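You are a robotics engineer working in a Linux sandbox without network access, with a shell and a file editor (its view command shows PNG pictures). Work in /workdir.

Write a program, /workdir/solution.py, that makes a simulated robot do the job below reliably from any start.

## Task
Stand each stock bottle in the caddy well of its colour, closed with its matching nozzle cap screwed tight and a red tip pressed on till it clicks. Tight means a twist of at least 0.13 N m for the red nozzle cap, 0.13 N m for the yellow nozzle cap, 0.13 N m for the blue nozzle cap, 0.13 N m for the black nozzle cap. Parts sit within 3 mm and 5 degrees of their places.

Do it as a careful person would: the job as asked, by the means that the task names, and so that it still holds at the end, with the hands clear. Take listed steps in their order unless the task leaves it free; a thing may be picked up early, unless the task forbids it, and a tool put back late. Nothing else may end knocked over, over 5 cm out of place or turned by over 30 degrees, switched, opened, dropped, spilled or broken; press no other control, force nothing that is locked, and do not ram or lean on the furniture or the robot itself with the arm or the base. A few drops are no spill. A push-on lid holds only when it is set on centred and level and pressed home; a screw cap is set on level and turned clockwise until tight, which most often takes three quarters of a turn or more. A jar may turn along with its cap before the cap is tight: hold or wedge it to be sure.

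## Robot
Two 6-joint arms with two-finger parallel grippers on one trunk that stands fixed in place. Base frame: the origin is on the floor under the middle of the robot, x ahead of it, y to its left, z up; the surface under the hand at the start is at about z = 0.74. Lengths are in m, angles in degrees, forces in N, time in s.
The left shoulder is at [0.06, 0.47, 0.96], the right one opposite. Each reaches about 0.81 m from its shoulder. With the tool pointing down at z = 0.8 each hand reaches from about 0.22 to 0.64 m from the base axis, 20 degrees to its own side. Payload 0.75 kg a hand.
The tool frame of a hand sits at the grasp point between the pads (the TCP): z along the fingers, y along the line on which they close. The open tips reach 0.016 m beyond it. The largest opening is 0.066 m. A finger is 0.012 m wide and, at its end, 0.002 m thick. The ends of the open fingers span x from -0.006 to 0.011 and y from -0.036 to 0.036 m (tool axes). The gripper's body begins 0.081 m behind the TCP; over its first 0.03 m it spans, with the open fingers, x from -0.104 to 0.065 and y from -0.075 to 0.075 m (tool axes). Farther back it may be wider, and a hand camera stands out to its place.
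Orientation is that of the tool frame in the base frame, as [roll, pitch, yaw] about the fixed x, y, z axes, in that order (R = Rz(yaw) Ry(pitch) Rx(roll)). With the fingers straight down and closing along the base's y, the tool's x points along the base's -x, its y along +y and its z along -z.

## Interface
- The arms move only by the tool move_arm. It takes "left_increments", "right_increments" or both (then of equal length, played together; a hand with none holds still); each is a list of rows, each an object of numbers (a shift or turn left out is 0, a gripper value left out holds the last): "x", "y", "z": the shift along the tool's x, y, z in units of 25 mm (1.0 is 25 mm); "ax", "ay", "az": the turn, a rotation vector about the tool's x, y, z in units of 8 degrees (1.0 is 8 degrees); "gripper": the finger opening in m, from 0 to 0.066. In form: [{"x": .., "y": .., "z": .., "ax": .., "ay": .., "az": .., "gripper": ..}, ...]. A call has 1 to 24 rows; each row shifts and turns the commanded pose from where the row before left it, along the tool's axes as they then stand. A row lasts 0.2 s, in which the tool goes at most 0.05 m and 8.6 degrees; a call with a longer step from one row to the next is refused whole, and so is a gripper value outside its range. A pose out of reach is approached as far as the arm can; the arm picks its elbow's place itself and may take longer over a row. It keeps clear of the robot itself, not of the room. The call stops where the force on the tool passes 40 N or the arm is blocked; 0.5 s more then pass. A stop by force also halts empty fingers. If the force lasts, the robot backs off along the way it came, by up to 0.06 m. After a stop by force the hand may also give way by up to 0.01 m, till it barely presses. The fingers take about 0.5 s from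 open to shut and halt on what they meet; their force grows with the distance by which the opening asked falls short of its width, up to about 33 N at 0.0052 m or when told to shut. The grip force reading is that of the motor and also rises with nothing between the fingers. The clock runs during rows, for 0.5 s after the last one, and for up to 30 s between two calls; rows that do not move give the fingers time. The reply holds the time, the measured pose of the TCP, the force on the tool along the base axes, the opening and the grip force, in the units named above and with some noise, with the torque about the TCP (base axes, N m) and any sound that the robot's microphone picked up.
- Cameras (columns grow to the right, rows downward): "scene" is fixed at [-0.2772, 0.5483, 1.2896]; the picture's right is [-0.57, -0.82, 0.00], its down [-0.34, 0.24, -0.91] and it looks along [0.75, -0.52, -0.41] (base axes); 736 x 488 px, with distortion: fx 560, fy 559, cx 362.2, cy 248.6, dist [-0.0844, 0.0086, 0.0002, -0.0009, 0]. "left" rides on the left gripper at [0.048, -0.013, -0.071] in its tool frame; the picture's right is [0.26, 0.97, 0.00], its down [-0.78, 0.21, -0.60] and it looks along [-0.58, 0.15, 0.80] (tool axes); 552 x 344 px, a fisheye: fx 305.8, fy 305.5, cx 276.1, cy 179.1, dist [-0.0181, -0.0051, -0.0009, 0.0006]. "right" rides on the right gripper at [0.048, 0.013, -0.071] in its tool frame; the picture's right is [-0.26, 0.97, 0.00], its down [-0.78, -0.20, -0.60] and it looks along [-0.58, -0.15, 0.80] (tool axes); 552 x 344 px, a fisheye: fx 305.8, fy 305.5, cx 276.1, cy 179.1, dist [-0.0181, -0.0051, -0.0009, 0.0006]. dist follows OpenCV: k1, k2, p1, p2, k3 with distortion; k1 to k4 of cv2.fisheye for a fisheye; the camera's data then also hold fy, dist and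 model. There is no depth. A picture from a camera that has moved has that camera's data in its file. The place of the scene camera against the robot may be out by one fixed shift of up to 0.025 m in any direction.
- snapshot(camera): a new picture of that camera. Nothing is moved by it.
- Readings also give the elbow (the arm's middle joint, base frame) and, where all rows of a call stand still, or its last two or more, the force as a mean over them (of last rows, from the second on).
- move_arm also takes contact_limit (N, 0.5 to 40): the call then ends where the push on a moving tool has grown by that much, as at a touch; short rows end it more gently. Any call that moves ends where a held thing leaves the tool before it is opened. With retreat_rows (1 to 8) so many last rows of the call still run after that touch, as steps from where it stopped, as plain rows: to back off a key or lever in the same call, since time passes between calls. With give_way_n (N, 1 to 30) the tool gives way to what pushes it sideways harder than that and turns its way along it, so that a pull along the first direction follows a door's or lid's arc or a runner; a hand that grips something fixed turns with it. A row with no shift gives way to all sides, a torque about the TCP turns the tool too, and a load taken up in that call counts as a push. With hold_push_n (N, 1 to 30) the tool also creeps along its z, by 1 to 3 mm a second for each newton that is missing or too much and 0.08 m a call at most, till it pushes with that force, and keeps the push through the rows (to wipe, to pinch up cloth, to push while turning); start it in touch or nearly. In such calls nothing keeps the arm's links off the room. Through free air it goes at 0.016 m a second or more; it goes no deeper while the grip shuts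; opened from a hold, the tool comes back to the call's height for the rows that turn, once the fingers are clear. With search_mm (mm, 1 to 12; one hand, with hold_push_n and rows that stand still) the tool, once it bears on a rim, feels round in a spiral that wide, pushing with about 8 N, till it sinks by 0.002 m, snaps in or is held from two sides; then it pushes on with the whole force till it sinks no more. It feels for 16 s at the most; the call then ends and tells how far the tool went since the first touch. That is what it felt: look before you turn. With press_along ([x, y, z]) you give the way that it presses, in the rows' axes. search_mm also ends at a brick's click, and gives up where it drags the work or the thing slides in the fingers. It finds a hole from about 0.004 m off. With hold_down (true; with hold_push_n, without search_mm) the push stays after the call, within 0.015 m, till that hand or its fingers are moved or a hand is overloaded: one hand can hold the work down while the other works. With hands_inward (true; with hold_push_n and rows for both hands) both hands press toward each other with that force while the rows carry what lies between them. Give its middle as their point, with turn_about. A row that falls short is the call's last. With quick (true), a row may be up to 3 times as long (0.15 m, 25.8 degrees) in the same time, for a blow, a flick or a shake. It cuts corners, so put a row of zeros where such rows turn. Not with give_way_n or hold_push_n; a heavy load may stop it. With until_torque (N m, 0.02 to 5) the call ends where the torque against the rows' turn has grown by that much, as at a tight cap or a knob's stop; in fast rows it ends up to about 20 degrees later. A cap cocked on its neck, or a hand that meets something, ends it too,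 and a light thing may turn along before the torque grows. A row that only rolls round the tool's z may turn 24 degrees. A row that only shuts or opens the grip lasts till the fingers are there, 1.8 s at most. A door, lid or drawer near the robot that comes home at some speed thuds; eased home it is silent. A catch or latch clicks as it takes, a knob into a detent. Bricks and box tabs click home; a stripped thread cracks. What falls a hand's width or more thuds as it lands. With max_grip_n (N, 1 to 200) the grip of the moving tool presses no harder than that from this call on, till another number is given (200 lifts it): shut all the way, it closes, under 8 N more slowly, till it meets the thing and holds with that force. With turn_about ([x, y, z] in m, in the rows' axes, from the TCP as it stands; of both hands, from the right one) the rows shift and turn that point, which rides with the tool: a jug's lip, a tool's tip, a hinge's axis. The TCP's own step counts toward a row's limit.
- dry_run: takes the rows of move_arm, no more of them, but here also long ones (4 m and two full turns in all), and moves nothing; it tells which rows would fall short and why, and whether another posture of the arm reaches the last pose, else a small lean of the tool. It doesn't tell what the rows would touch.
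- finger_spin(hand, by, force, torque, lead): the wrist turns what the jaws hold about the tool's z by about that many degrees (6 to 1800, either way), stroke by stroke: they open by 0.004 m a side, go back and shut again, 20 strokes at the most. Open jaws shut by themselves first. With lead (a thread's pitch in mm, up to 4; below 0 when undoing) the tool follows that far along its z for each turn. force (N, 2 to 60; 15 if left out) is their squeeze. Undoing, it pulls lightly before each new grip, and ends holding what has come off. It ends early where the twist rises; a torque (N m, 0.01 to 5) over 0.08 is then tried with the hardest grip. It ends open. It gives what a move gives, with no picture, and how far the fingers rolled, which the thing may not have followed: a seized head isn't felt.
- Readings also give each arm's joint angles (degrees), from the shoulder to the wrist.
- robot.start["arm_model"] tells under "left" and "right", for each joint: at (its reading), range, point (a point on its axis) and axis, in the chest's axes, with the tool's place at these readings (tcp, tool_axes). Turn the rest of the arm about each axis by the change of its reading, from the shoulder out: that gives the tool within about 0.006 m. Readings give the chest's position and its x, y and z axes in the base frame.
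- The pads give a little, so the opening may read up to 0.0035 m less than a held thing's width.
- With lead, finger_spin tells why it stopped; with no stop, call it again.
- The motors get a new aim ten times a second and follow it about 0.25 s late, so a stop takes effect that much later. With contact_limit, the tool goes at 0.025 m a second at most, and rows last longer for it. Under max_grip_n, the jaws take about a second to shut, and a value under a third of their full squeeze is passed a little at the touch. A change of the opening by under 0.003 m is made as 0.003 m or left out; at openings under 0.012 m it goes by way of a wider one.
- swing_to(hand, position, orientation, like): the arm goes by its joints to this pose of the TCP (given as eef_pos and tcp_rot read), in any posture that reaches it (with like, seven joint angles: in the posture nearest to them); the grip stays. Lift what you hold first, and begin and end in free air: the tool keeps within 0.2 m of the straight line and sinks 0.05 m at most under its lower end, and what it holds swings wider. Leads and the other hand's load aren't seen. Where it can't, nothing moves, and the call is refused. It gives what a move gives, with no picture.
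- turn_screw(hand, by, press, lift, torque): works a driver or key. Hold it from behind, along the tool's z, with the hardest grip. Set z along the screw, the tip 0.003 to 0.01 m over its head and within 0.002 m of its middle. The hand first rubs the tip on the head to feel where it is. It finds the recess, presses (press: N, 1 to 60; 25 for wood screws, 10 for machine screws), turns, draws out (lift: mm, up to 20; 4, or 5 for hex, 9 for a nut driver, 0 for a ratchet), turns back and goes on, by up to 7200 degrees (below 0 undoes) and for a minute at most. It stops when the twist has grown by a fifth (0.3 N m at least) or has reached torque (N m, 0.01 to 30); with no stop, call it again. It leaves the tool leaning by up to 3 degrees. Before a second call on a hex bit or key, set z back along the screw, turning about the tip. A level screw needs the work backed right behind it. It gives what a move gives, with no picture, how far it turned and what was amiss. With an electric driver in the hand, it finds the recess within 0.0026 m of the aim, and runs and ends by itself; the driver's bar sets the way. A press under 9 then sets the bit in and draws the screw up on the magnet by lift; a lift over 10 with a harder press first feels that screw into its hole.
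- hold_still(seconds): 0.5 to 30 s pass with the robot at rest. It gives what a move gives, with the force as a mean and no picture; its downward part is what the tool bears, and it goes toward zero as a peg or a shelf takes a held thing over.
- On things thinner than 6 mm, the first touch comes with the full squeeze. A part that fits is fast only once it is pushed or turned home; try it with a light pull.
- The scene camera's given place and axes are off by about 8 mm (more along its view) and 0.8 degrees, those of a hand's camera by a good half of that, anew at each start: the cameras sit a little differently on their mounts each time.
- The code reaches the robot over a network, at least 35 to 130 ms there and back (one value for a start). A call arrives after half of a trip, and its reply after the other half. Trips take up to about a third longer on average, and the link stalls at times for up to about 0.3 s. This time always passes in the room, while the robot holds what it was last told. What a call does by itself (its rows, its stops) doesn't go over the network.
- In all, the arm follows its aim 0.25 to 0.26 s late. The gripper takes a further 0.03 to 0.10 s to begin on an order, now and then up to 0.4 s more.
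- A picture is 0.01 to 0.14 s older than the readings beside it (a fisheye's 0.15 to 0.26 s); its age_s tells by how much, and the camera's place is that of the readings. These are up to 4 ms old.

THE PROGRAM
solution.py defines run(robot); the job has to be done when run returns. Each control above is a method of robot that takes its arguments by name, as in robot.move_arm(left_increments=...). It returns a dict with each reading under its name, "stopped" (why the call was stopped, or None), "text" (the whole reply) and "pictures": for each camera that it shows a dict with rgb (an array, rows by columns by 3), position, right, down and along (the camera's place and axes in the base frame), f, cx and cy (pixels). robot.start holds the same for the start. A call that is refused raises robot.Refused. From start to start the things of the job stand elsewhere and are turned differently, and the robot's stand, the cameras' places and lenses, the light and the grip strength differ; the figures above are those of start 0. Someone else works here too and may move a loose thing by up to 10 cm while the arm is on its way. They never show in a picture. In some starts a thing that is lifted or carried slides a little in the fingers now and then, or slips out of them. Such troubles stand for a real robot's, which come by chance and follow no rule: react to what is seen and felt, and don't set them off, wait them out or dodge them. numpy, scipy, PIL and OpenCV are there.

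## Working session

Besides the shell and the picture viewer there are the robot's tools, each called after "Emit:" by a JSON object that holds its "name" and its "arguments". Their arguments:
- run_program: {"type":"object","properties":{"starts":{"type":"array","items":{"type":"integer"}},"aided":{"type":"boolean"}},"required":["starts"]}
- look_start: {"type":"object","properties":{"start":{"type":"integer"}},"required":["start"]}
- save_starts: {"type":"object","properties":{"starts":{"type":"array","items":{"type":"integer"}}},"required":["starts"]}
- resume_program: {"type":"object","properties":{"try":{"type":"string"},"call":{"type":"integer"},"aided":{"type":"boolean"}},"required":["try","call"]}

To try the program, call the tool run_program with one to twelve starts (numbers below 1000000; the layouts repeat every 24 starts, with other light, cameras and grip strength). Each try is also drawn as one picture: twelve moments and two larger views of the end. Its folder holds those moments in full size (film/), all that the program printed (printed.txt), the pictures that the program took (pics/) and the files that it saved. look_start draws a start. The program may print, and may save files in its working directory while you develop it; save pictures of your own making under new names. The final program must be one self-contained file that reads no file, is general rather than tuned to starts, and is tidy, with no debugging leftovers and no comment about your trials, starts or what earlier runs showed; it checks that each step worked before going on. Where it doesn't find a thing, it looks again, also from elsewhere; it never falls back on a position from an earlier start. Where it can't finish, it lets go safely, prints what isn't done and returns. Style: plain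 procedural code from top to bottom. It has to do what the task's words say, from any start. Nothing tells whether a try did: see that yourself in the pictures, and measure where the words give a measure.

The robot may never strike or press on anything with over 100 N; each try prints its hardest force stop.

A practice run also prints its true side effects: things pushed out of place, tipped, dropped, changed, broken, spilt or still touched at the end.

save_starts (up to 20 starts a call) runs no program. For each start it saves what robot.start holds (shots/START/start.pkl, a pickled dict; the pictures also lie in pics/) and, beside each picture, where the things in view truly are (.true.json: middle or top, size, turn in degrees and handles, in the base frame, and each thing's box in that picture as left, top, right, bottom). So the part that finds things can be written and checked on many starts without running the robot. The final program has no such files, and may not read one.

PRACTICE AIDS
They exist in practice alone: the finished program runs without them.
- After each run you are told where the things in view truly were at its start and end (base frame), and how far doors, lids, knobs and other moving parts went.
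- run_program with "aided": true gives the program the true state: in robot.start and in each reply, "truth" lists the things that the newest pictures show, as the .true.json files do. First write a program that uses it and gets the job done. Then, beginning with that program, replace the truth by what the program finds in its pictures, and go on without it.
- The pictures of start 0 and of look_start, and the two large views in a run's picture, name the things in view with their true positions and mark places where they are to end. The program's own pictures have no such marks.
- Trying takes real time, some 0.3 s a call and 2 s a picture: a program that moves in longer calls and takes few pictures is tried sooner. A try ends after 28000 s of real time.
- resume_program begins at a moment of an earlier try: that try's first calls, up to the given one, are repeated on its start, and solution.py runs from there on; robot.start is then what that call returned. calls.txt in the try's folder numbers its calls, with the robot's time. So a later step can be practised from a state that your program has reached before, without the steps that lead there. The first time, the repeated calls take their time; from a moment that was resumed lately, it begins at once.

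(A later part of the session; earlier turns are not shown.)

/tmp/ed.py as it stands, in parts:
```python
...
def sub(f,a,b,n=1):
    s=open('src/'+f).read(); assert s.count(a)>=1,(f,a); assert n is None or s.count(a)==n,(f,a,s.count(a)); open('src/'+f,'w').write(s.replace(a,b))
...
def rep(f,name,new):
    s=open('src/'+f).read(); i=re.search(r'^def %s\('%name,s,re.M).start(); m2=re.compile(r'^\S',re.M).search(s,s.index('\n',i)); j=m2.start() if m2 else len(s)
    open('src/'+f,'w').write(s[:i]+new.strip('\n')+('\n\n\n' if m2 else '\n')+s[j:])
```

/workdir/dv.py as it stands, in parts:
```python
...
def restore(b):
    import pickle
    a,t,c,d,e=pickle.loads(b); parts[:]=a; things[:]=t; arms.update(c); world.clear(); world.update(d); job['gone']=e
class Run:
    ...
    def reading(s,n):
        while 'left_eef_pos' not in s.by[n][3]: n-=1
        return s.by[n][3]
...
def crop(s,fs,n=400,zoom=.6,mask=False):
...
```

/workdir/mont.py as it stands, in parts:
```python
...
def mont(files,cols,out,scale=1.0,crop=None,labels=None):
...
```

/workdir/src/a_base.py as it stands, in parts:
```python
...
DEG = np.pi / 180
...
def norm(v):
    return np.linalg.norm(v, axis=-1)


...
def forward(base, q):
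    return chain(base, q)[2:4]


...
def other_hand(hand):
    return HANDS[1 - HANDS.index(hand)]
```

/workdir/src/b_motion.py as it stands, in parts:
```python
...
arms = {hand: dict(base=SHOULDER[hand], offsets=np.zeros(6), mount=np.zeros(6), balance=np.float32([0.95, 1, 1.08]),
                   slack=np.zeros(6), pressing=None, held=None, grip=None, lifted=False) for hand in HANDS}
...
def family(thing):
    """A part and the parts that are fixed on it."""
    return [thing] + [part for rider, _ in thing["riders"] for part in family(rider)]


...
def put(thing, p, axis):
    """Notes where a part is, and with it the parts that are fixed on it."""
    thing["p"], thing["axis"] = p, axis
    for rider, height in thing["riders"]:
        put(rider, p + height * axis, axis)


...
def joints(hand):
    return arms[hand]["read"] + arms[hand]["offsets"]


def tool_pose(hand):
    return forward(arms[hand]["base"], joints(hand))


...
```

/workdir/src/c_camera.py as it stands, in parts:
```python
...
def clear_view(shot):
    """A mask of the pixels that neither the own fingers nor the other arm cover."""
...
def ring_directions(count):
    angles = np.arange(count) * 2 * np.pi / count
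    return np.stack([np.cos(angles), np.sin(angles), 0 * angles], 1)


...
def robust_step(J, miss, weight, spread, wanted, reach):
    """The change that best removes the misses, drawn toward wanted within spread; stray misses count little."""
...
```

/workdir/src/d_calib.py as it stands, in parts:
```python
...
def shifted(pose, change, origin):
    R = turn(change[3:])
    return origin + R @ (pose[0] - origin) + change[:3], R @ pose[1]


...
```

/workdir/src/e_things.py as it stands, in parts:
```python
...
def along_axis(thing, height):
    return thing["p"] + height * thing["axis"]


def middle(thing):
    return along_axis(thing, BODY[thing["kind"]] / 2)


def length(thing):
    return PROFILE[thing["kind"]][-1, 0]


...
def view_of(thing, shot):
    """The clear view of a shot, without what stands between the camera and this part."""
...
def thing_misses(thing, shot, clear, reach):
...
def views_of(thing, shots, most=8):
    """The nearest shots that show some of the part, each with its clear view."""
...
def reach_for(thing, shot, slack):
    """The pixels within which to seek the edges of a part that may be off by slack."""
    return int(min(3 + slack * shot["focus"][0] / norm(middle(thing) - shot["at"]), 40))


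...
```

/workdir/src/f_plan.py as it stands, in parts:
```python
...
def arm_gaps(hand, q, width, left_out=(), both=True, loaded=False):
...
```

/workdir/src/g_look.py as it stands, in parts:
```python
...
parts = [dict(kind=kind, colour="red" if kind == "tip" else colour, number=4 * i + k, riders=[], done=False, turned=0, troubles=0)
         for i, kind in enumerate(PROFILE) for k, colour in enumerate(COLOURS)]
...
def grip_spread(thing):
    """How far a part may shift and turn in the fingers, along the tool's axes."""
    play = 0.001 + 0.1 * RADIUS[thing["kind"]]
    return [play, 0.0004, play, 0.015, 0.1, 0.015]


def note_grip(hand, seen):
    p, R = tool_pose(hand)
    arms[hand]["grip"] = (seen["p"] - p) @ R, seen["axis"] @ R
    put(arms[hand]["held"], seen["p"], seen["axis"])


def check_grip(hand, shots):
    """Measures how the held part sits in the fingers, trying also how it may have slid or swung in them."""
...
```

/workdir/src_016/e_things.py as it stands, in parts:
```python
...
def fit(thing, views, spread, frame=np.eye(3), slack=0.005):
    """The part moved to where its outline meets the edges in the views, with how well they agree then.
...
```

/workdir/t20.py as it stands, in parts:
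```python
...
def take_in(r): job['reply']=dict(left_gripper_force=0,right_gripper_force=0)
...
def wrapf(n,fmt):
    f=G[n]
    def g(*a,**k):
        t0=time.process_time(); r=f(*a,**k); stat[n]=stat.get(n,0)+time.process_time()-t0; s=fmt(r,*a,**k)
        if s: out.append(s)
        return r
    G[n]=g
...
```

```bash
cd /workdir; cat exp/dbg.py src/log.py mk.sh dv.py t23.py t20.py ed.py
```

```text
# ---- development wrapper: logs state and fits
import copy as _cp, base64 as _b64, zlib as _z, traceback as _tb
np.set_printoptions(linewidth=200,suppress=True,precision=1)
_G=globals(); _depth=[0]; _tr=open('trace.txt','w')
def _state(): return _pk.dumps((parts,things,arms,world,job.get('gone')))
def _say(*a): print('%d %.0f'%(job['robot']._n-1,job['reply']['t']),'.'*_depth[0],*a,file=_tr,flush=True)
def _short(x):
    if isinstance(x,dict) and 'kind' in x: return name(x)+str(x['number'])
    if isinstance(x,str): return x
    return ''
def _wrap(n,after=None,state=True):
    f=_G[n]
    def g(*a,**k):
        if state: job['robot'].note('state',fn=n,state=_state()); _say(n,*[s for s in map(_short,a) if s]); _depth[0]+=1
        try: r=f(*a,**k)
        except RuntimeError as e:
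            if not hasattr(e,'told'): e.told=1; _say('!!',e)
            raise
        finally: _depth[0]-=state
        if after: after(r,*a,**k)
        return r
    _G[n]=g
def _fit(r,t,views,spread,frame=np.eye(3),slack=.005):
    if _quiet[0]: return
    job['robot'].note('fit',before={k:t[k] for k in('kind','colour','number','p','axis')},after={k:v for k,v in r.items() if k!='riders'},shots=[s.get('n') for s,_ in views],ats=[s['at'] for s,_ in views],spread=spread,frame=frame,state=_state())
    _say(' fit',name(t),[s.get('n') for s,_ in views],'d',(middle(r)-middle(t))@frame*1000,'%.1f'%(angle_between(r['axis'],t['axis'])/DEG),'m%.2f a%.2f c%.2f'%(r['match'],r['agreement'],r['contrast']))
_quiet=[0]
def _hush(n):
    f=_G[n]
    def g(*a,**k):
        _quiet[0]+=1
        try: return f(*a,**k)
        finally: _quiet[0]-=1
    _G[n]=g
_wrap('fit',_fit,False); _hush('take_stock'); _hush('search')
_wrap('take_shot',lambda r,h:r.update(n=job['robot']._n-1),False)
_plan={}
_wrap('plan_grasp',lambda r,*a,**k:_plan.update(r),False)
def _F(h): r=job['reply']; return 'F%s o%.1f %s %s'%(np.array(r[h+'_contact_force']),r[h+'_opening']*1000,r['stopped'] or '',r.get('heard',''))
_wrap('shut_on',lambda r,h,t,o:_say(' shut',h,_plan['grasp'][:4]*[1000,1,1000,1000],'cost %.1f'%_plan['cost'],'e',(tool_pose(h)[0]-_plan['p'])*1000,_F(h),job['reply'][h+'_gripper_force']),False)
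_wrap('bear_down',lambda r,h,p,R,ax,d,f:_say(' bear',f,'e',(tool_pose(h)[0]-p)*1000,'%.1f'%(norm(turn_vector(tool_pose(h)[1]@R.T))/DEG),_F(h)),False)
_wrap('come_near',lambda r,h,p,R,w:_say(' near e',(tool_pose(h)[0]-p-w)*1000,'%.1f'%(norm(turn_vector(tool_pose(h)[1]@R.T))/DEG),_F(h)),False)
_wrap('spin_cap',lambda r,c,by,f,**k:_say(' spin %.0f turned %.0f'%(by,c['turned']),'T',job['reply']['right_torque'][2],'e',(tool_pose('right')[0]-c['p']-.018*EZ)*1000,_F('right')[:50]),False)
_wrap('twist',lambda r:_say(' twist %.2f'%r),False)
_wrap('fit_caddy',lambda r,s,*a:_say(' caddy',[x.get('n') for x in s],(r[0][0]-world['caddy'][0])*1000,'%.2f'%r[1]),False)
_wrap('take_stock',lambda r,s:_say(' stock missing',[name(p) for p in parts if not known(p)]))
_hush('check_grip'); _g={}
def _cg(h,shots,f=check_grip):
    g=arms[h]['grip']; f(h,shots); n=arms[h]['grip']; t=arms[h]['held']; c=BODY[t['kind']]/2
    _say(' grip',name(t),[s.get('n') for s in shots],'unchanged' if n is g else ((n[0]+c*n[1]-g[0]-c*g[1])*1000,round(angle_between(n[1],g[1])/DEG,1)))
check_grip=_cg
def _lu(h,base,shots,f=line_up):
    job['robot'].note('state',fn='line_up',state=_state(),shots=[s.get('n') for s in shots]); t=arms[h]['held']; a=(t['p'],base['p'],shots[-1]['at']); r=f(h,base,shots)
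    _say(' line_up held',(t['p']-a[0])*1000,'base',(base['p']-a[1])*1000,'side',(shots[-1]['at']-a[2])*1000,r); return r
line_up=_lu
_wrap('settle',lambda r,h,p,R,*a:norm(tool_pose(h)[0]-p)>.002 and _say(' UNSETTLED',(tool_pose(h)[0]-p)*1000,_F(h)),False)
for _n in 'survey seek close_bottle bring_to_station grasp set_down set_cap_on screw_tight press_tip_on aim side_shots stand_in_well lay_aside lay_handier free_hands let_go work'.split(): _wrap(_n)
_run=run
def run(robot):
    robot=_Log(robot)
    try:
        if 'RESUME' not in _G: _run(robot)
        else:
            a,b,c,d,e=_pk.loads(_z.decompress(_b64.b64decode(RESUME))); parts[:]=a; things[:]=b; arms.update(c); world.update(d); job.update(robot=robot,gone=e); take_in(robot.start)
            try: resumed()
            except RuntimeError as t: print('Trouble',t)
    except Exception: print(_tb.format_exc()[-900:])
    job['robot'].note('state',fn='end',state=_state()); print('END t=%.0f'%job['reply']['t'],sum(p['done'] for p in parts),'of 4')
import pickle as _pk, time as _tm
class _Log:
    def __init__(s,robot):
        s._r=robot; s.start=robot.start; s.Refused=robot.Refused; s._f=open('log.pkl','wb'); s._n=0; s._w('start',{},robot.start)
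    def _w(s,name,kw,r):
        r2=dict(r); r2['pictures']={c:{k:(cv2.imencode('.png',v[:,:,::-1])[1] if k=='rgb' else v) for k,v in p.items()} for c,p in r.get('pictures',{}).items()}
        _pk.dump((s._n,name,kw,r2,_tm.time()),s._f); s._f.flush(); s._n+=1
    def note(s,name,**kw):
        _pk.dump((s._n-1,'note:'+name,kw,{},_tm.time()),s._f); s._f.flush()
    def __getattr__(s,name):
        def f(**kw):
            r=getattr(s._r,name)(**kw); s._w(name,kw,r); return r
        return f
#!/bin/bash
# ./mk.sh [extra files]: development build
cd /workdir; cat src/[a-i]_*.py src/log.py exp/dbg.py "$@" > solution.py; python3 -c "import ast;ast.parse(open('solution.py').read())"
from off import *
def restore(b):
    import pickle
    a,t,c,d,e=pickle.loads(b); parts[:]=a; things[:]=t; arms.update(c); world.clear(); world.update(d); job['gone']=e
class Run:
    def __init__(s,run,st):
        s.L=rl.load(run,st,decode=False); s.by={e[0]:e for e in s.L if not e[1].startswith('note')}
        s.fits=[e for e in s.L if e[1]=='note:fit']; s.states=[e for e in s.L if e[1]=='note:state']
    def reading(s,n):
        while 'left_eef_pos' not in s.by[n][3]: n-=1
        return s.by[n][3]
    def shot(s,n):
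        (h,p),=s.by[n][3]['pictures'].items(); p=dict(p,rgb=cv2.imdecode(p['rgb'],1)[:,:,::-1].copy())
        keep={k:dict(v) for k,v in arms.items()}
        for a in arms.values(): a['held']=None
        take_in(s.reading(n)); x=prepare(make_shot(h,p)); x['n']=n; x['truth']=s.by[n][3].get('truth')
        for k in keep: arms[k].update(keep[k])
        return x
    def state(s,n,fn=None):
        e=[e for e in s.states if e[0]<=n and (fn is None or e[2]['fn']==fn)][-1]; restore(e[2]['state']); take_in(s.reading(e[0])); return e
def crop(s,fs,n=400,zoom=.6,mask=False):
    if isinstance(fs,dict): fs=[fs]
    u=project(s,np.vstack([hull_points(f) for f in fs])); c=(u.min(0)+u.max(0))/2; h=max((u.max(0)-u.min(0)).max()*zoom,20); k=n/2/h
    im=bgr(s)
    if mask: im=(im*(0.6+0.4*s['clear'][...,None])).astype(np.uint8)
    im=cv2.warpAffine(im,np.array([[k,0,n/2-k*c[0]],[0,k,n/2-k*c[1]]]),(n,n),flags=cv2.INTER_CUBIC)
    for f in fs:
        for p in project(s,outline(f,s['at'],RADIUS[f['kind']]/6)[0]): cv2.circle(im,tuple(np.round((p-c)*k+n/2).astype(int).tolist()),1,(0,255,0),-1)
    return im
def tr(s,kind=None):
    return [(t['name'],np.round(np.array(t.get('centre',t.get('top')))*1000,1).tolist(),t.get('tilt')) for t in s['truth'] or [] if kind is None or kind in t['name']]
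def commanded(r,hand):
    """commanded joint angles after each call (valid until the first stop)"""
    p,R=read_pose(r.by[0][3],hand); out={}; q=read_joints(r.by[0][3],hand)
    for n in sorted(r.by):
        e=r.by[n]; rows=e[2].get(hand+'_increments')
        if not rows: continue
        for w in rows:
            p=p+R@np.array([w.get(k,0) for k in 'xyz'])*.025; R=R@turn(np.array([w.get(k,0) for k in('ax','ay','az')])*8*DEG)
        rd=read_joints(e[3],hand)
        if e[3]['stopped']: p,R=read_pose(e[3],hand)
        out[n]=(inverse(SHOULDER[hand],p,R,rd),rd)
    return out
from dv import *
def truthpose(s,kind,near):
    T=[t for t in s['truth'] if t['name'].endswith(kind)]; return min((np.array(t['centre']) for t in T),key=lambda c:norm(c-near))
ims=[]
for st in (96,98,111):
    r=Run(16,st)
    for e in r.fits:
        if e[2]['before']['kind']=='cap' and len(e[2]['shots'])==2:
            restore(e[2]['state']); S=[r.shot(n) for n in e[2]['shots']]; S.sort(key=lambda s:s['n']); h=S[0]['hand']; take_in(r.reading(e[0]))
            for p in parts: p.update(done=False,turned=0)
            cap=parts[e[2]['before']['number']]; tip=arms[h]['held']; t0=time.time()
            g=arms[h]['grip']; check_grip(h,S[:1]); t1=time.time()-t0
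            at=S[1]['at']; ok=line_up(h,cap,S)
            a,b=along_axis(tip,.01),along_axis(cap,length(cap)/2)
            tru=truthpose(S[1],'tip',a)-truthpose(S[1],'cap',b)
            print(st,e[0],h,ok,'err',(a-b-tru)*1000,'side',(S[1]['at']-at)*1000,'grip',(arms[h]['grip'][0]-g[0])*1000,'%.1f %.1f'%(t1,time.time()-t0), '%.2f'%fit(cap,views_of(cap,S),[1e-5]*6,slack=0)['match'])
            ims+=[crop(s,[cap,tip],300,.65) for s in S]
mont(ims[:24],6,'v/a.png',1)
# planning dry run with a perfect robot
exec(open('off.py').read())
import traceback
G=globals(); clock=[0.0]; VERB='-v' in sys.argv; stat={}
def setq(hand,q):
    arms[hand]['read']=q-arms[hand]['offsets']
    a=arms[hand]
    if a['held']:
        p,R=tool_pose(hand); put(a['held'],p+R@a['grip'][0],R@a['grip'][1])
def follow(hand,path,lead=1,touching=False,**o):
    require(np.isfinite(path).all(),'reach'); require(((path>JOINT_LOW-.01)&(path<JOINT_HIGH+.01)).all(),'joint limit %s'%(np.array(path)[-1]/DEG))
    clock[0]+=len(path)*.2+.7
    if 'until_torque' in o or (touching and stat.get('spun',0)>0 and hand=='right'): stat['spun']=stat.get('spun',0)+(path[-1][5]-joints(hand)[5])/DEG
    if not touching: setq(hand,path[-1])
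    job['reply']=dict(stopped=None,left_gripper_force=0,right_gripper_force=0,right_torque=[0,0,.3*(stat.get('spun',0)>440)]); job['heard']='snap'; return job['reply']
def press(hand,steps,**o):
    q=joints(hand); P=[]
    for p,R,f in steps: q=inverse(arms[hand]['base'],p,R,q); P.append(q)
    r=follow(hand,np.array(P),touching=True,**o); setq(hand,q); return r
def twist(): return job['reply']['right_torque'][2]
def set_fingers(hand,w):
    clock[0]+=1; p,R=tool_pose(hand)
    if w==0:
        t=min(things,key=lambda t:part_gap(p+R[:,2]*.01,t['kind'],t['p'],t['axis'])+(.01 if t['kind']=='bottle' else 0)); w=2*RADIUS[t['kind']]-.001
        if t['kind']!='cap': stat['spun']=0
    arms[hand]['width']=w
def look(hand): clock[0]+=1.2; stat['looks']=stat.get('looks',0)+1; return dict(at=np.zeros(3))
def fit(t,*a,**k): return dict(t,match=1,shown=99)
def line_up(*a): return True
def wait(*a): return job['reply']
def check_done(s): pass
def views_of(*a): return []
def fit_caddy(*a): return world['caddy'],1
def survey(*a): return []
def calibrate(s): return True
def take_stock(s): pass
def find_caddy(s): pass
def take_in(r): job['reply']=dict(left_gripper_force=0,right_gripper_force=0)
def get_bearings(): return []
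def wrapf(n,fmt):
    f=G[n]
    def g(*a,**k):
        t0=time.process_time(); r=f(*a,**k); stat[n]=stat.get(n,0)+time.process_time()-t0; s=fmt(r,*a,**k)
        if s: out.append(s)
        return r
    G[n]=g
last={}
wrapf('plan_grasp',lambda r,*a,**k:last.update(r))
wrapf('shut_on',lambda r,h,t,o:'%s%s:%s%d/%d=%.0f'%(t['colour'][:3] if t['kind']=='bottle' else '',t['kind'][0],h[0].upper(),last['grasp'][0]*1000,last['grasp'][1],last['cost']))
wrapf('set_down',lambda r,h,p,a:'@%d,%d'%(p[0]*1000,p[1]*1000))
wrapf('side_shots',lambda r,*a:'' if r else 'NOSIDE')
wrapf('lay_handier',lambda r,*a:'RELAY' if r else 'norelay')
wrapf('find_way',lambda r,*a:'' if r is not None else 'NOWAY')
wrapf('stand_in_well',lambda r,*a:'\n   ')
wrapf('plan_station',lambda *a:''); wrapf('plan_view',lambda *a:'')
class Rb: start=None; Refused=KeyError
for st in [int(a) for a in sys.argv[1:] if a!='-v']:
    reset(); w,a,_=pickle.load(open(f'/tmp/c{st}.pkl','rb')); world.update(w); out=[]; clock[0]=0; stat.clear()
    for p in parts: p.update(riders=[],done=False,turned=0,troubles=0); p.pop('p',None)
    for t in pickle.load(open(f'/tmp/th{st}.pkl','rb')): note_found(parts[t['number']],rested(t))
    for h in HANDS: arms[h].update(read=inverse(SHOULDER[h],np.array(PARKING[h]),tool_axes(0,0,0)),width=OPEN,lifted=False)
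    t0=time.process_time()
    try: run(Rb)
    except Exception: traceback.print_exc()
    print(st,'L%d'%(st%24),'done %d'%sum(p['done'] for p in parts),'sim %.0f cpu %.0f'%(clock[0],time.process_time()-t0),{k:round(v) for k,v in stat.items() if k in('looks','plan_grasp','find_way','plan_station','plan_view')},'\n   ',' '.join(out).rstrip(),flush=True)
import re
def sub(f,a,b,n=1):
    s=open('src/'+f).read(); assert s.count(a)>=1,(f,a); assert n is None or s.count(a)==n,(f,a,s.count(a)); open('src/'+f,'w').write(s.replace(a,b))
def cut(f,name):
    s=open('src/'+f).read(); m=re.search(r'^def %s\(.*?(?=^\S|\Z)'%name,s,re.S|re.M); assert m,name
    i=m.start(); m2=re.compile(r'^\S',re.M).search(s,s.index('\n',i)); j=m2.start() if m2 else len(s)
    open('src/'+f,'w').write((s[:i]+s[j:]).rstrip('\n')+'\n'); return s[i:j]
def rep(f,name,new):
    s=open('src/'+f).read(); i=re.search(r'^def %s\('%name,s,re.M).start(); m2=re.compile(r'^\S',re.M).search(s,s.index('\n',i)); j=m2.start() if m2 else len(s)
    open('src/'+f,'w').write(s[:i]+new.strip('\n')+('\n\n\n' if m2 else '\n')+s[j:])
```

```bash
cd /workdir; cat > /tmp/e1.py <<'EOF'
from ed import *
sub('g_look.py','return [play, 0.0004, play, 0.015, 0.1, 0.015]','return [play, 0.0015, play, 0.015, 0.1, 0.015]')
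rep('g_look.py','line_up','''
def fit_pair(hand, pair, poses, shots, shift):
    """Fits the held part and the part that it goes on at once, from these poses; a shot by the other hand shifts as a whole.

    Gives the evidence, the fitted poses and the shots as they then stand.
    """
    spread = np.r_[grip_spread(pair[0]), 0.005, 0.005, 0.001, [0.004] * 3, [0.004] * 3]
    axes, total = np.eye(15), np.r_[np.zeros(12), shift]
    axes[:6, :6] = np.kron(np.eye(2), tool_pose(hand)[1])
    for slack in (0.005, 0.004, 0.003, 0.002, 0.001, 0, 0):
        blocks, moved = [], [dict(shot, at=shot["at"] + total[12:] * (shot["hand"] != hand)) for shot in shots]
        for part, pose in zip(pair, poses):
            put(part, *pose)
        for shot in moved:
            shot["clear"] = clear_view(shot)
            for k, part in enumerate(pair):
                reach = reach_for(part, shot, slack)
                own, miss, weight, coloured, contrast = thing_misses(part, shot, view_of(part, shot), reach)
                J = np.zeros((len(own), 15))
                J[:, 6 * k:6 * k + 6], J[:, 12:] = own, -own[:, :3] * (shot["hand"] != hand)
                blocks.append((J @ axes, miss, weight, contrast))
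        J, miss, weight, contrast = map(np.concatenate, zip(*blocks))
        change = robust_step(J, miss, weight, spread, -total, reach)
        total += change
        poses = [shifted(pose, move, middle(part)) for part, pose, move in zip(pair, poses, (axes @ change)[:12].reshape(2, 6))]
    met = np.clip(weight / 0.5, 0, 1) * np.exp(-0.5 * ((miss - J @ change) / 1.3) ** 2)
    return np.sum((met + contrast - 0.6)[weight >= 0]) - np.sum((total / spread) ** 2), poses, moved


def line_up(hand, base, shots):
    """Measures the held part against the part that it goes on. Tells whether that one is seen in its place."""
    pair = arms[hand]["held"], base
    poses = [(part["p"], part["axis"]) for part in pair]
    shifts = np.vstack([np.zeros(3), 0.0045 * ring_directions(6) @ shots[-1]["axes"].T])[:7 if len(shots) > 1 else 1]
    _, poses, shots = max((fit_pair(hand, pair, poses, shots, shift) for shift in shifts), key=lambda entry: entry[0])
    for part, pose in zip(pair, poses):
        put(part, *pose)
    note_grip(hand, pair[0])
    return fit(base, views_of(base, shots), [1e-5] * 6, slack=0)["match"] > 0.45
''')
EOF
./py /tmp/e1.py; cat py; cat off.py
cat > t23.py <<'EOF'
from dv import *
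def truthpose(s,kind,near):
    T=[t for t in s['truth'] if t['name'].endswith(kind)]; return min((np.array(t['centre']) for t in T),key=lambda c:norm(c-near))
ims=[]; res=[]; _fp=fit_pair
def fit_pair(*a):
    r=_fp(*a); res.append(r); return r
import off; globals()['line_up'].__globals__['fit_pair']=fit_pair
for st in (96,98,111):
    r=Run(16,st)
    for e in r.fits:
        if e[2]['before']['kind']=='cap' and len(e[2]['shots'])==2:
            restore(e[2]['state']); S=[r.shot(n) for n in e[2]['shots']]; S.sort(key=lambda s:s['n']); h=S[0]['hand']; take_in(r.reading(e[0]))
            for p in parts: p.update(done=False,turned=0)
            cap=parts[e[2]['before']['number']]; tip=arms[h]['held']; t0=time.time()
            g=arms[h]['grip']; check_grip(h,S[:1]); t1=time.time()-t0
            at=S[1]['at']; res.clear(); ok=line_up(h,cap,S); S=max(res,key=lambda e:e[0])[2]
            a,b=along_axis(tip,.01),along_axis(cap,length(cap)/2)
            tru=truthpose(S[1],'tip',a)-truthpose(S[1],'cap',b)
            print(st,e[0],h,ok,'err',(a-b-tru)*1000,'side',(S[1]['at']-at)*1000,'grip',(arms[h]['grip'][0]-g[0])*1000,'%.1f %.1f'%(t1,time.time()-t0), '%.2f'%fit(cap,views_of(cap,S),[1e-5]*6,slack=0)['match'],[round(x[0]) for x in res])
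            ims+=[crop(s,[cap,tip],300,.65) for s in S]
mont(ims[:24],6,'v/a.png',1)
EOF
./py t23.py
```

```text
#!/bin/bash
cd /workdir; OMP_NUM_THREADS=1 PYTHONPATH=/workdir:$PYTHONPATH python3 "$@"
import pickle,sys,rl,time,glob
from mont import mont
for f in sorted(glob.glob('/workdir/src/[a-i]_*.py')): exec(compile(open(f).read(),f,'exec'))
np.set_printoptions(linewidth=200,suppress=True,precision=2)
def reset():
    world.clear(); things.clear(); job.clear()
    for h in HANDS: arms[h].update(base=SHOULDER[h],offsets=np.zeros(6),mount=np.zeros(6),balance=np.float32([0.95,1,1.08]),held=None)
def loadshots(run,st):
    L=rl.load(run,st); out=[]
    for e in rl.shots(L):
        if e['hand']=='scene': continue
        take_in(e['read']); s=make_shot(e['hand'],e['pic']); s['n']=e['n']; s['truth']=e['truth']; out.append(s)
    return L,out
def bgr(s): return np.clip(s['image'],0,255).astype(np.uint8)[:,:,::-1].copy()
def dots(im,s,X,col=(0,255,0)):
    for u in project(s,np.reshape(X,(-1,3))):
        if np.abs(u).max()<2000: cv2.circle(im,tuple(np.round(u*16).astype(int).tolist()),14,col,-1,cv2.LINE_AA,4)
96 183 right True err [0.74 0.58 2.19] side [ 0.68 -1.11  0.54] grip [-1.73 -0.45 -0.03] 0.0 1.0 0.90 [177, 177, 176, 176, 176, 176, 176]
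96 413 left True err [-0.24  0.46  1.4 ] side [ 0.38  0.09 -1.46] grip [0.8  0.01 0.93] 0.0 1.2 0.71 [182, 187, 183, 183, 186, 180, 188]
96 578 left True err [ 0.42 -0.31  1.21] side [-1.51  1.98 -1.04] grip [-1.21 -0.19 -1.94] 0.0 1.2 0.84 [173, 173, 174, 175, 173, 172, 174]
96 805 left True err [ 1.03 -1.01  1.66] side [-0.02  0.26 -1.73] grip [-1.89 -0.04 -0.64] 0.0 1.2 0.83 [164, 155, 159, 166, 165, 172, 155]
98 179 left True err [ 2.07 -2.36  1.74] side [1.68 1.64 2.7 ] grip [-2.9   0.11 -0.57] 0.0 1.2 0.82 [139, 133, 111, 139, 138, 139, 137]
98 340 left True err [-0.33  0.44  0.46] side [ 3.23 -0.09  0.41] grip [ 1.07  2.62 -3.12] 0.0 1.0 0.93 [187, 187, 187, 187, 187, 187, 187]
98 512 right True err [ 0.42 -0.53  0.45] side [-2.36  0.24 -1.86] grip [-1.75 -1.09 -0.49] 0.0 1.2 0.86 [207, 207, 208, 207, 207, 209, 208]
98 688 left True err [-0.26 -0.44 -0.04] side [ 3.99 -0.44  2.2 ] grip [-0.03 -0.56 -2.02] 2.2 3.4 0.84 [158, 150, 151, 153, 195, 190, 199]
111 186 right True err [-1.17 -0.73  0.52] side [ 1.11 -0.73 -0.6 ] grip [-0.56  1.22  0.58] 0.0 1.2 0.85 [169, 170, 169, 170, 170, 168, 170]
111 353 right True err [-0.13 -0.4   1.22] side [ 0.87 -0.87  0.35] grip [-3.32  0.25 -2.21] 0.0 1.3 0.90 [211, 214, 206, 211, 212, 208, 212]
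111 533 right True err [-0.3   1.34  1.12] side [-0.66 -3.17  1.02] grip [ 0.38  0.98 -1.49] 0.0 1.2 0.90 [168, 170, 167, 170, 170, 170, 170]
111 631 right True err [-0.15  0.82  0.81] side [-0.22 -2.57  1.87] grip [ 2.08  0.96 -0.44] 0.0 1.2 0.88 [191, 193, 190, 191, 191, 192, 190]
111 795 right True err [-0.5  -0.49  0.16] side [ 1.79 -0.28  0.67] grip [-1.36 -0.25 -2.44] 0.0 1.2 0.83 [174, 173, 173, 172, 172, 172, 173]
```

View /workdir/v/a.png

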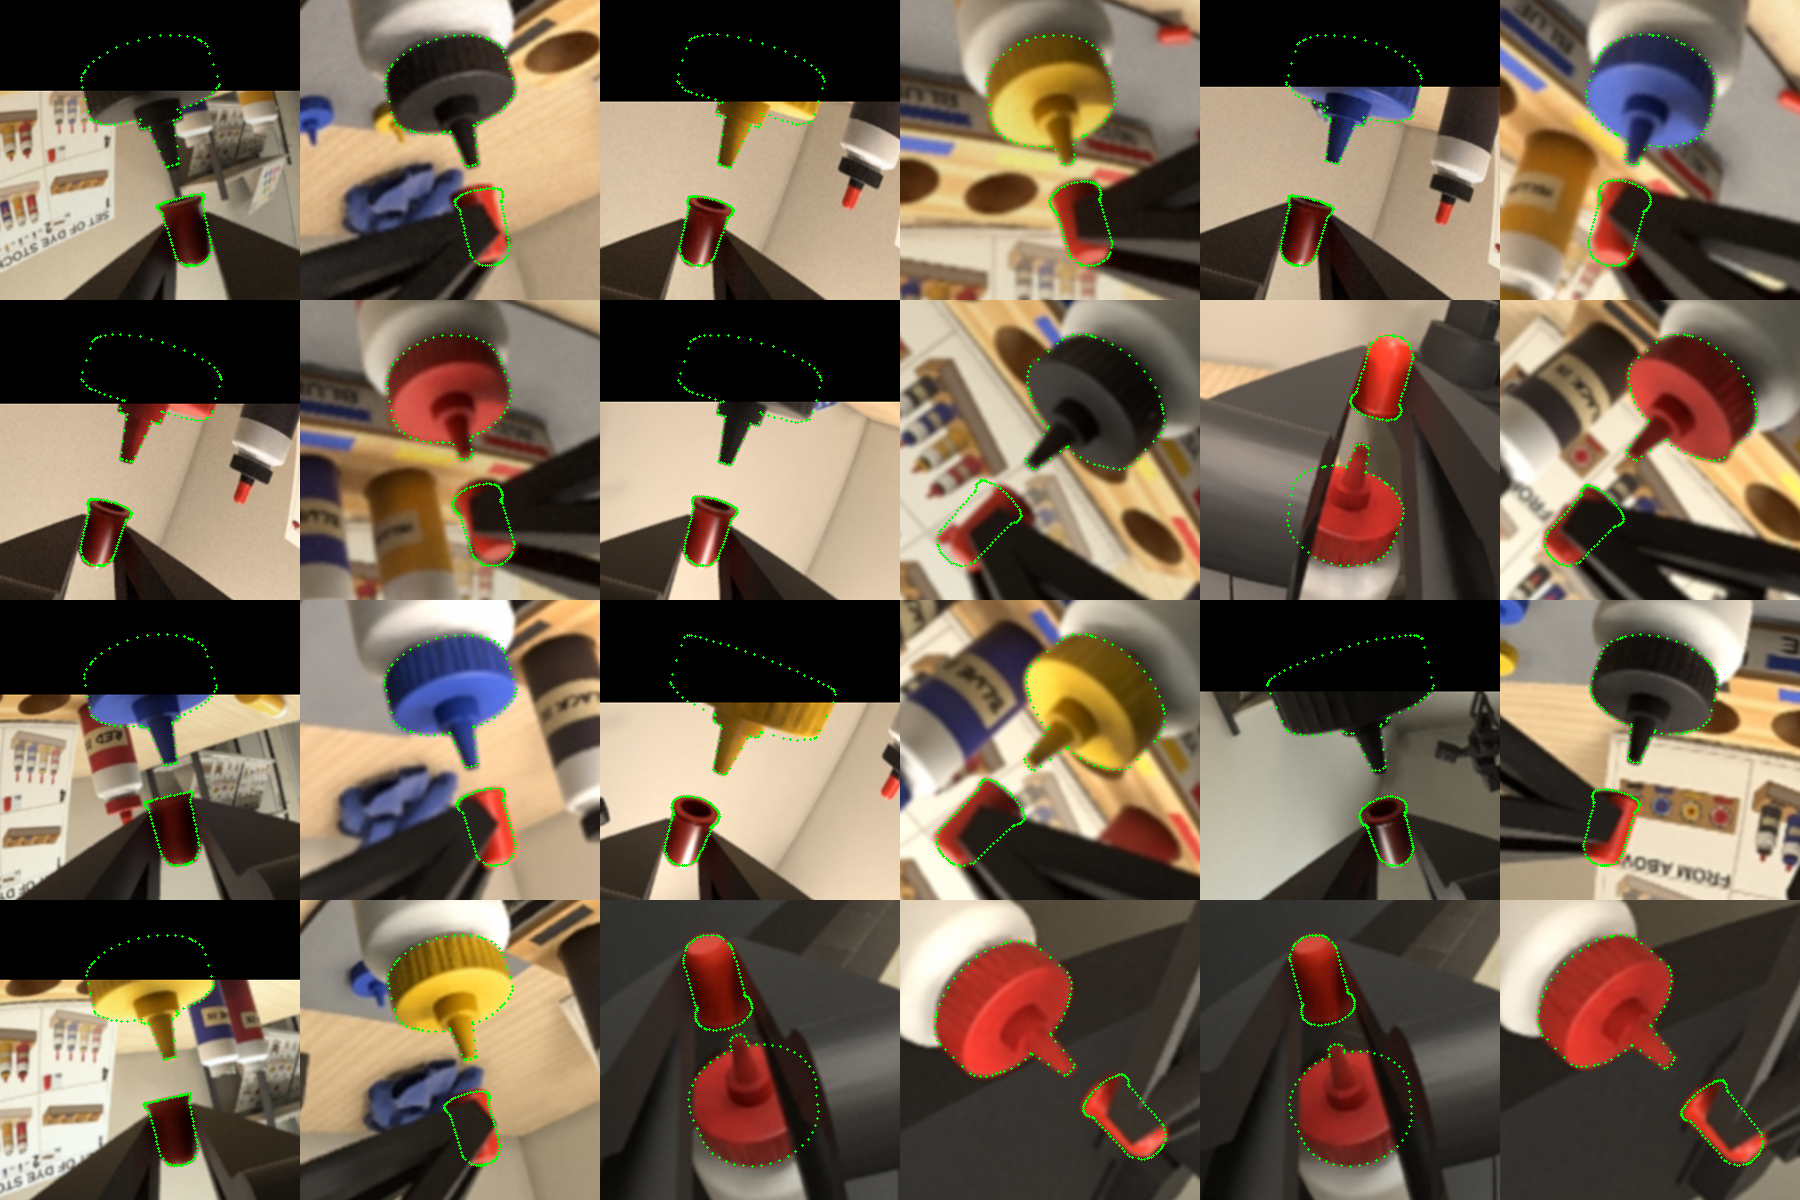

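```bash
cd /workdir; (./py t20.py 48 50 51 52 53 54 55 56 > /tmp/d1.txt 2>&1 &) ; timeout 500 ./py t20.py 57 58 59 73 84 85 86 87 2>&1; sleep 5; cat /tmp/d1.txt
```

```text
57 L9 done 4 sim 984 cpu 105 {'plan_grasp': 38, 'plan_station': 18, 'find_way': 65, 'looks': 56, 'plan_view': 1} 
    blab:L130/-20=0 @300,-64 c:R8/0=1 NOWAY blab:L90/-85=1 t:L11/75=8 blab:R130/-20=0 
    yelb:L130/-20=0 @300,-64 c:R8/0=2 NOWAY yelb:L90/-85=1 t:R11/-100=5 yelb:L130/-40=1 
    redb:L130/-20=0 @315,-64 c:R8/20=5 redb:L90/-85=1 t:L11/-75=3 redb:L130/-40=1 
    blub:L130/-20=0 @315,-64 c:R8/0=3 NOWAY blub:L90/-85=1 t:L11/-100=4 blub:R130/20=1
Trouble: there is no way to take the red tip.
Trouble: there is no way to take the red tip.
Trouble: there is no way to take the red tip.
Trouble: there is no way to take the red tip.
Trouble: there is no way to take the red tip.
Trouble: there is no way to take the red tip.
Trouble: there is no way to take the red tip.
Trouble: there is no way to take the red tip.
Trouble: there is no way to take the red tip.
Trouble: there is no way to take the red tip.
Not done: the black bottle.
58 L10 done 3 sim 891 cpu 205 {'plan_grasp': 184, 'plan_station': 13, 'find_way': 18, 'looks': 49, 'plan_view': 1} 
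    yelb:L130/-40=1 @360,-109 c:R8/0=1 yelb:L90/-85=1 t:L11/-100=7 norelay yelb:L130/-40=0 
    redb:L130/-40=1 @360,-109 c:R8/0=1 redb:L90/-85=1 t:L11/-85=4 norelay redb:L130/40=1 
    blub:L130/-40=1 @360,-109 c:R8/0=1 blub:L90/-85=1 t:L11/100=7 blub:R130/-40=1 
    blab:L130/-20=0 @360,-64 c:R8/0=2 blab:L90/-85=0 norelay norelay norelay norelay norelay norelay norelay norelay norelay norelay
59 L11 done 4 sim 983 cpu 41 {'plan_grasp': 26, 'plan_station': 11, 'find_way': 13, 'looks': 56, 'plan_view': 1} 
    redb:L130/-40=1 @360,-109 c:R8/0=1 redb:L90/-85=1 t:R11/-66=3 redb:L130/-40=0 
    blub:L130/-40=1 @360,-109 c:R8/0=1 blub:L90/-85=1 t:L11/-66=5 blub:R130/-40=1 
    yelb:L130/-40=1 @360,-109 c:R8/0=2 yelb:L90/-85=1 t:L11/-58=4 yelb:L130/-85=2 
    blab:L130/-40=1 @360,-109 c:R8/0=2 blab:L90/-85=1 t:R11/100=7 blab:R130/-20=0
73 L1 done 4 sim 987 cpu 67 {'plan_grasp': 39, 'plan_station': 14, 'find_way': 26, 'looks': 58, 'plan_view': 1} 
    blab:L130/-20=0 @360,-49 c:R8/0=3 blab:L90/-85=1 t:R11/-100=5 blab:R130/-20=0 
    blub:L130/-20=0 @360,-49 c:R8/0=2 blub:L90/-85=1 t:L11/-85=10 blub:R130/-20=0 
    yelb:L130/-20=0 @345,-34 c:R8/0=1 yelb:L90/-85=0 t:L11/-100=4 yelb:R130/-20=0 
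    redb:L130/-20=0 @345,-34 c:R8/0=5 redb:L90/-85=0 t:L11/-115=9 @442,17 RELAY t:L11/100=6 redb:R130/-20=1
84 L12 done 4 sim 966 cpu 66 {'plan_grasp': 27, 'plan_station': 9, 'find_way': 37, 'looks': 56, 'plan_view': 1} 
    yelb:L130/-20=0 @360,-34 c:R8/0=3 yelb:L90/-85=0 t:R11/-85=3 yelb:R130/-20=0 
    blab:L130/-20=0 @360,-34 c:R8/0=1 blab:L90/-85=0 t:R11/-75=3 blab:R130/-20=0 
    redb:L70/-70=1 @360,-34 c:R8/0=2 redb:L90/-85=0 t:R11/-100=7 redb:L130/-40=1 
    blub:L70/-85=4 @360,-49 c:R8/0=1 blub:L90/-85=0 t:R11/-100=4 blub:R130/20=1
48 L0 done 4 sim 970 cpu 114 {'plan_grasp': 36, 'plan_station': 15, 'find_way': 76, 'looks': 56, 'plan_view': 1} 
    blab:L130/-20=0 @315,-64 c:R8/0=2 NOWAY blab:L90/-85=1 t:R11/-75=4 blab:R130/-20=0 
    yelb:L130/-20=0 @315,-64 c:R8/0=1 NOWAY yelb:L90/-85=1 t:L11/85=4 yelb:L130/-20=0 
    blub:L130/-20=0 @315,-64 c:R8/0=1 NOWAY blub:L90/-85=1 t:L11/-85=5 blub:R130/20=1 
    redb:L70/-85=2 @315,-64 c:R8/0=2 NOWAY redb:L90/-85=1 t:L11/-85=3 redb:L130/-20=0
Trouble: joint limit [ -39.57   53.03   18.69  -13.42   93.3  -139.57].
Trouble: joint limit [ -39.57   53.03   18.69  -13.42   93.3  -139.57].
Trouble: joint limit [ -39.57   53.03   18.69  -13.42   93.3  -139.57].
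Trouble: joint limit [ -39.57   53.03   18.69  -13.42   93.3  -139.57].
Trouble: joint limit [ -39.57   53.03   18.69  -13.42   93.3  -139.57].
Trouble: joint limit [ -39.57   53.03   18.69  -13.42   93.3  -139.57].
Trouble: joint limit [ -39.57   53.03   18.69  -13.42   93.3  -139.57].
Trouble: joint limit [ -39.57   53.03   18.69  -13.42   93.3  -139.57].
Trouble: joint limit [ -39.57   53.03   18.69  -13.42   93.3  -139.57].
Trouble: joint limit [ -39.57   53.03   18.69  -13.42   93.3  -139.57].
Trouble: joint limit [ -39.57   53.03   18.69  -13.42   93.3  -139.57].
Trouble: joint limit [ -39.57   53.03   18.69  -13.42   93.3  -139.57].
Trouble: joint limit [ -39.57   53.03   18.69  -13.42   93.3  -139.57].
Trouble: joint limit [ -39.57   53.03   18.69  -13.42   93.3  -139.57].
Trouble: joint limit [ -39.57   53.03   18.69  -13.42   93.3  -139.57].
Trouble: joint limit [ -39.57   53.03   18.69  -13.42   93.3  -139.57].
Trouble: joint limit [ -39.57   53.03   18.69  -13.42   93.3  -139.57].
Trouble: joint limit [ -39.57   53.03   18.69  -13.42   93.3  -139.57].
Trouble: joint limit [ -39.57   53.03   18.69  -13.42   93.3  -139.57].
Trouble: joint limit [ -39.57   53.03   18.69  -13.42   93.3  -139.57].
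Trouble: joint limit [ -39.57   53.03   18.69  -13.42   93.3  -139.57].
Trouble: joint limit [ -39.57   53.03   18.69  -13.42   93.3  -139.57].
Trouble: joint limit [ -39.57   53.03   18.69  -13.42   93.3  -139.57].
Trouble: joint limit [ -39.57   53.03   18.69  -13.42   93.3  -139.57].
Trouble: joint limit [ -39.57   53.03   18.69  -13.42   93.3  -139.57].
Trouble: joint limit [ -39.57   53.03   18.69  -13.42   93.3  -139.57].
Trouble: joint limit [ -39.57   53.03   18.69  -13.42   93.3  -139.57].
Trouble: joint limit [ -39.57   53.03   18.69  -13.42   93.3  -139.57].
Trouble: joint limit [ -39.57   53.03   18.69  -13.42   93.3  -139.57].
Trouble: joint limit [ -39.57   53.03   18.69  -13.42   93.3  -139.57].
Trouble: joint limit [ -39.57   53.03   18.69  -13.42   93.3  -139.57].
Trouble: joint limit [ -39.57   53.03   18.69  -13.42   93.3  -139.57].
Trouble: joint limit [ -39.57   53.03   18.69  -13.42   93.3  -139.57].
Trouble: joint limit [ -39.57   53.03   18.69  -13.42   93.3  -139.57].
Trouble: joint limit [ -39.57   53.03   18.69  -13.42   93.3  -139.57].
Trouble: joint limit [ -39.57   53.03   18.69  -13.42   93.3  -139.57].
Given up: joint limit [ -39.57   53.03   18.69  -13.42   93.3  -139.57].
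50 L2 done 4 sim 968 cpu 92 {'plan_grasp': 30, 'plan_station': 13, 'find_way': 59, 'looks': 56, 'plan_view': 1} 
    blab:L130/-20=0 @315,-64 c:R8/0=1 NOWAY blab:L90/-85=1 t:L11/-85=7 blab:R130/-20=0 
    redb:L130/-20=0 @315,-64 c:R8/0=1 NOWAY redb:L90/-85=1 t:L11/100=6 redb:L130/-20=0 
    blub:L130/-20=0 @315,-64 c:R8/0=1 NOWAY blub:L90/-85=1 t:L11/-100=11 blub:L130/-40=1 
    yelb:L70/-70=1 @315,-64 c:R8/40=5 yelb:L90/-85=1 t:R11/-66=3 yelb:L130/20=1
51 L3 done 4 sim 959 cpu 91 {'plan_grasp': 36, 'plan_station': 15, 'find_way': 53, 'looks': 55, 'plan_view': 1} 
    blab:L130/-20=0 @315,-94 c:R8/0=1 NOWAY blab:L90/-85=1 t:R11/-100=7 blab:R130/-20=0 
    yelb:L130/-20=0 @315,-94 c:R8/0=1 NOWAY yelb:L90/-85=1 t:L11/-75=4 yelb:L130/-40=0 
    redb:L130/-20=0 @315,-94 c:R8/0=1 NOWAY redb:L90/-85=1 t:L11/-75=3 redb:L130/-20=0 
    blub:L130/-20=0 @315,-94 c:R8/20=5 NOWAY NOSIDE blub:L90/-85=1 t:L11/85=6 blub:R130/20=1
52 L4 done 4 sim 983 cpu 102 {'plan_grasp': 29, 'plan_station': 13, 'find_way': 71, 'looks': 56, 'plan_view': 1} 
    blub:L130/-20=0 @315,-79 c:R8/0=1 NOWAY blub:L90/-85=1 t:L11/-100=5 blub:R130/-20=0 
    yelb:L130/-20=0 @315,-79 c:R8/0=1 NOWAY yelb:L90/-85=1 t:L11/-75=6 yelb:L130/-20=0 
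    blab:L130/-20=0 @315,-79 c:R8/0=3 NOWAY blab:L90/-85=1 t:L11/-85=5 blab:R130/-20=0 
    redb:L110/-105=6 @315,-64 c:R8/0=2 NOWAY redb:L90/-85=1 t:R11/-66=3 redb:L130/-20=0
```

```bash
cd /workdir; cat /tmp/d1.txt | tail -22; pkill -f t20.py; cat > /tmp/e2.py <<'EOF'
import re
s=open('t20.py').read()
s=s.replace("wrapf('find_way',lambda r,*a:'' if r is not None else 'NOWAY')","""def _nw(r,h,a,b):
    if r is not None: return ''
    lo=family(arms[h]['held']) if arms[h]['held'] else ()
    g=arm_gaps(h,np.array([a,b]),arms[h]['width'],lo,loaded=bool(lo))
    return 'NOWAY(%s %s %s %s %s %s)'%(h,sys._getframe(2).f_code.co_name,sys._getframe(3).f_code.co_name,g.argmin(1),np.round(g.min(1)*1000),np.round(np.array([a,b])/DEG).tolist()) if VERB else 'NOWAY'
wrapf('find_way',_nw)""")
open('t20.py','w').write(s)
EOF
./py /tmp/e2.py; timeout 400 ./py t20.py -v 51
```

```text
Trouble: joint limit [ -40.97   51.64   21.41  -11.07   90.28 -147.66].
Trouble: joint limit [ -40.97   51.64   21.41  -11.07   90.28 -147.66].
Trouble: joint limit [ -40.97   51.64   21.41  -11.07   90.28 -147.66].
Trouble: joint limit [ -40.97   51.64   21.41  -11.07   90.28 -147.66].
Trouble: joint limit [ -40.97   51.64   21.41  -11.07   90.28 -147.66].
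Trouble: joint limit [ -40.97   51.64   21.41  -11.07   90.28 -147.66].
Trouble: joint limit [ -40.97   51.64   21.41  -11.07   90.28 -147.66].
Trouble: joint limit [ -40.97   51.64   21.41  -11.07   90.28 -147.66].
Trouble: joint limit [ -40.97   51.64   21.41  -11.07   90.28 -147.66].
Trouble: joint limit [ -40.97   51.64   21.41  -11.07   90.28 -147.66].
Trouble: joint limit [ -40.97   51.64   21.41  -11.07   90.28 -147.66].
Trouble: joint limit [ -40.97   51.64   21.41  -11.07   90.28 -147.66].
Trouble: joint limit [ -40.97   51.64   21.41  -11.07   90.28 -147.66].
Trouble: joint limit [ -40.97   51.64   21.41  -11.07   90.28 -147.66].
Trouble: joint limit [ -40.97   51.64   21.41  -11.07   90.28 -147.66].
Trouble: joint limit [ -40.97   51.64   21.41  -11.07   90.28 -147.66].
Given up: joint limit [ -40.97   51.64   21.41  -11.07   90.28 -147.66].
53 L5 done 4 sim 956 cpu 111 {'plan_grasp': 35, 'plan_station': 16, 'find_way': 73, 'looks': 56, 'plan_view': 2} 
    blub:L130/-20=0 @315,-49 c:R8/0=1 NOWAY blub:L90/-85=1 t:L11/85=8 blub:R130/-20=0 
    redb:L130/-20=0 @315,-49 c:R8/0=1 NOWAY redb:L90/-85=1 t:L11/-100=9 redb:L130/-20=0 
    blab:L130/-20=0 @315,-34 c:R8/0=2 NOWAY blab:L90/-85=1 t:L11/-85=3 blab:R130/-20=0 
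    yelb:L130/-20=0 @315,-34 c:R8/0=1 NOWAY yelb:L90/-85=1 t:R11/-75=3 yelb:L130/20=1
51 L3 done 4 sim 959 cpu 99 {'plan_grasp': 37, 'plan_station': 15, 'find_way': 60, 'looks': 55, 'plan_view': 2} 
    blab:L130/-20=0 @315,-94 c:R8/0=1 NOWAY(left travel park [17  1] [ 23. 123.] [[-83.0, 27.0, 83.0, 50.0, 52.0, -85.0], [-16.0, -33.0, 116.0, 0.0, 97.0, -16.0]]) blab:L90/-85=1 t:R11/-100=7 blab:R130/-20=0 
    yelb:L130/-20=0 @315,-94 c:R8/0=1 NOWAY(left travel park [17  1] [ 23. 123.] [[-83.0, 27.0, 83.0, 50.0, 52.0, -85.0], [-16.0, -33.0, 116.0, 0.0, 97.0, -16.0]]) yelb:L90/-85=1 t:L11/-75=4 yelb:L130/-40=0 
    redb:L130/-20=0 @315,-94 c:R8/0=1 NOWAY(left travel park [17  1] [ 23. 123.] [[-83.0, 27.0, 83.0, 50.0, 52.0, -85.0], [-16.0, -33.0, 116.0, 0.0, 97.0, -16.0]]) redb:L90/-85=1 t:L11/-75=3 redb:L130/-20=0 
    blub:L130/-20=0 @315,-94 c:R8/20=5 NOWAY(left side_shots g [ 1 17] [123.  17.] [[-16.0, -33.0, 116.0, 0.0, 97.0, -16.0], [-88.0, 54.0, 37.0, 54.0, 87.0, -130.0]]) NOSIDE blub:L90/-85=1 t:L11/85=6 blub:R130/20=1
```

```bash
cd /workdir; cat > /tmp/e2.py <<'EOF'
import re
s=open('t20.py').read()
s=s.replace("    return 'NOWAY(%s","    if VERB: P=np.linspace(a,b,15); gg=arm_gaps(h,P,arms[h]['width'],lo,loaded=bool(lo)); print(gg.argmin(1),np.round(gg.min(1)*1000),forward(arms[h]['base'],P)[0][[0,3,6,9,14]].round(2).tolist(),tool_pose(other_hand(h)),joints(other_hand(h))/DEG); sys.exit()\n    return 'NOWAY(%s")
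open('/tmp/t20b.py','w').write(s)
EOF
./py /tmp/e2.py; timeout 400 ./py /tmp/t20b.py -v 51;  timeout 400 ./py /tmp/t20b.py -v 53
```

```text
[17 17 17 17 17 17 17  1  1  1  1  1  1  1  1] [ 23. -15. -16.   7.  22.  59. 100. 127. 128. 128. 127. 127. 126. 125. 123.] [[0.25, -0.07, 0.97], [0.34, 0.06, 1.01], [0.37, 0.2, 1.04], [0.35, 0.31, 1.06], [0.24, 0.42, 1.08]] (array([ 0.32, -0.09,  0.94]), array([[-0.5 , -0.87,  0.  ],
       [-0.87,  0.5 ,  0.  ],
       [-0.  ,  0.  , -1.  ]])) [55.78 21.86 83.03  0.   75.12 -4.22]
[17 17 17 17 17 17 17  8  8  1  1  1  1  1  1] [ 23. -14. -21.  11.  15.  44.  80. 107. 118. 128. 127. 127. 126. 125. 123.] [[0.25, -0.02, 0.97], [0.33, 0.1, 1.01], [0.36, 0.22, 1.03], [0.34, 0.33, 1.05], [0.24, 0.42, 1.08]] (array([ 0.32, -0.05,  0.94]), array([[-0.5 , -0.87,  0.  ],
       [-0.87,  0.5 ,  0.  ],
       [-0.  ,  0.  , -1.  ]])) [58.71 29.47 70.65  0.   79.88 -1.29]
```

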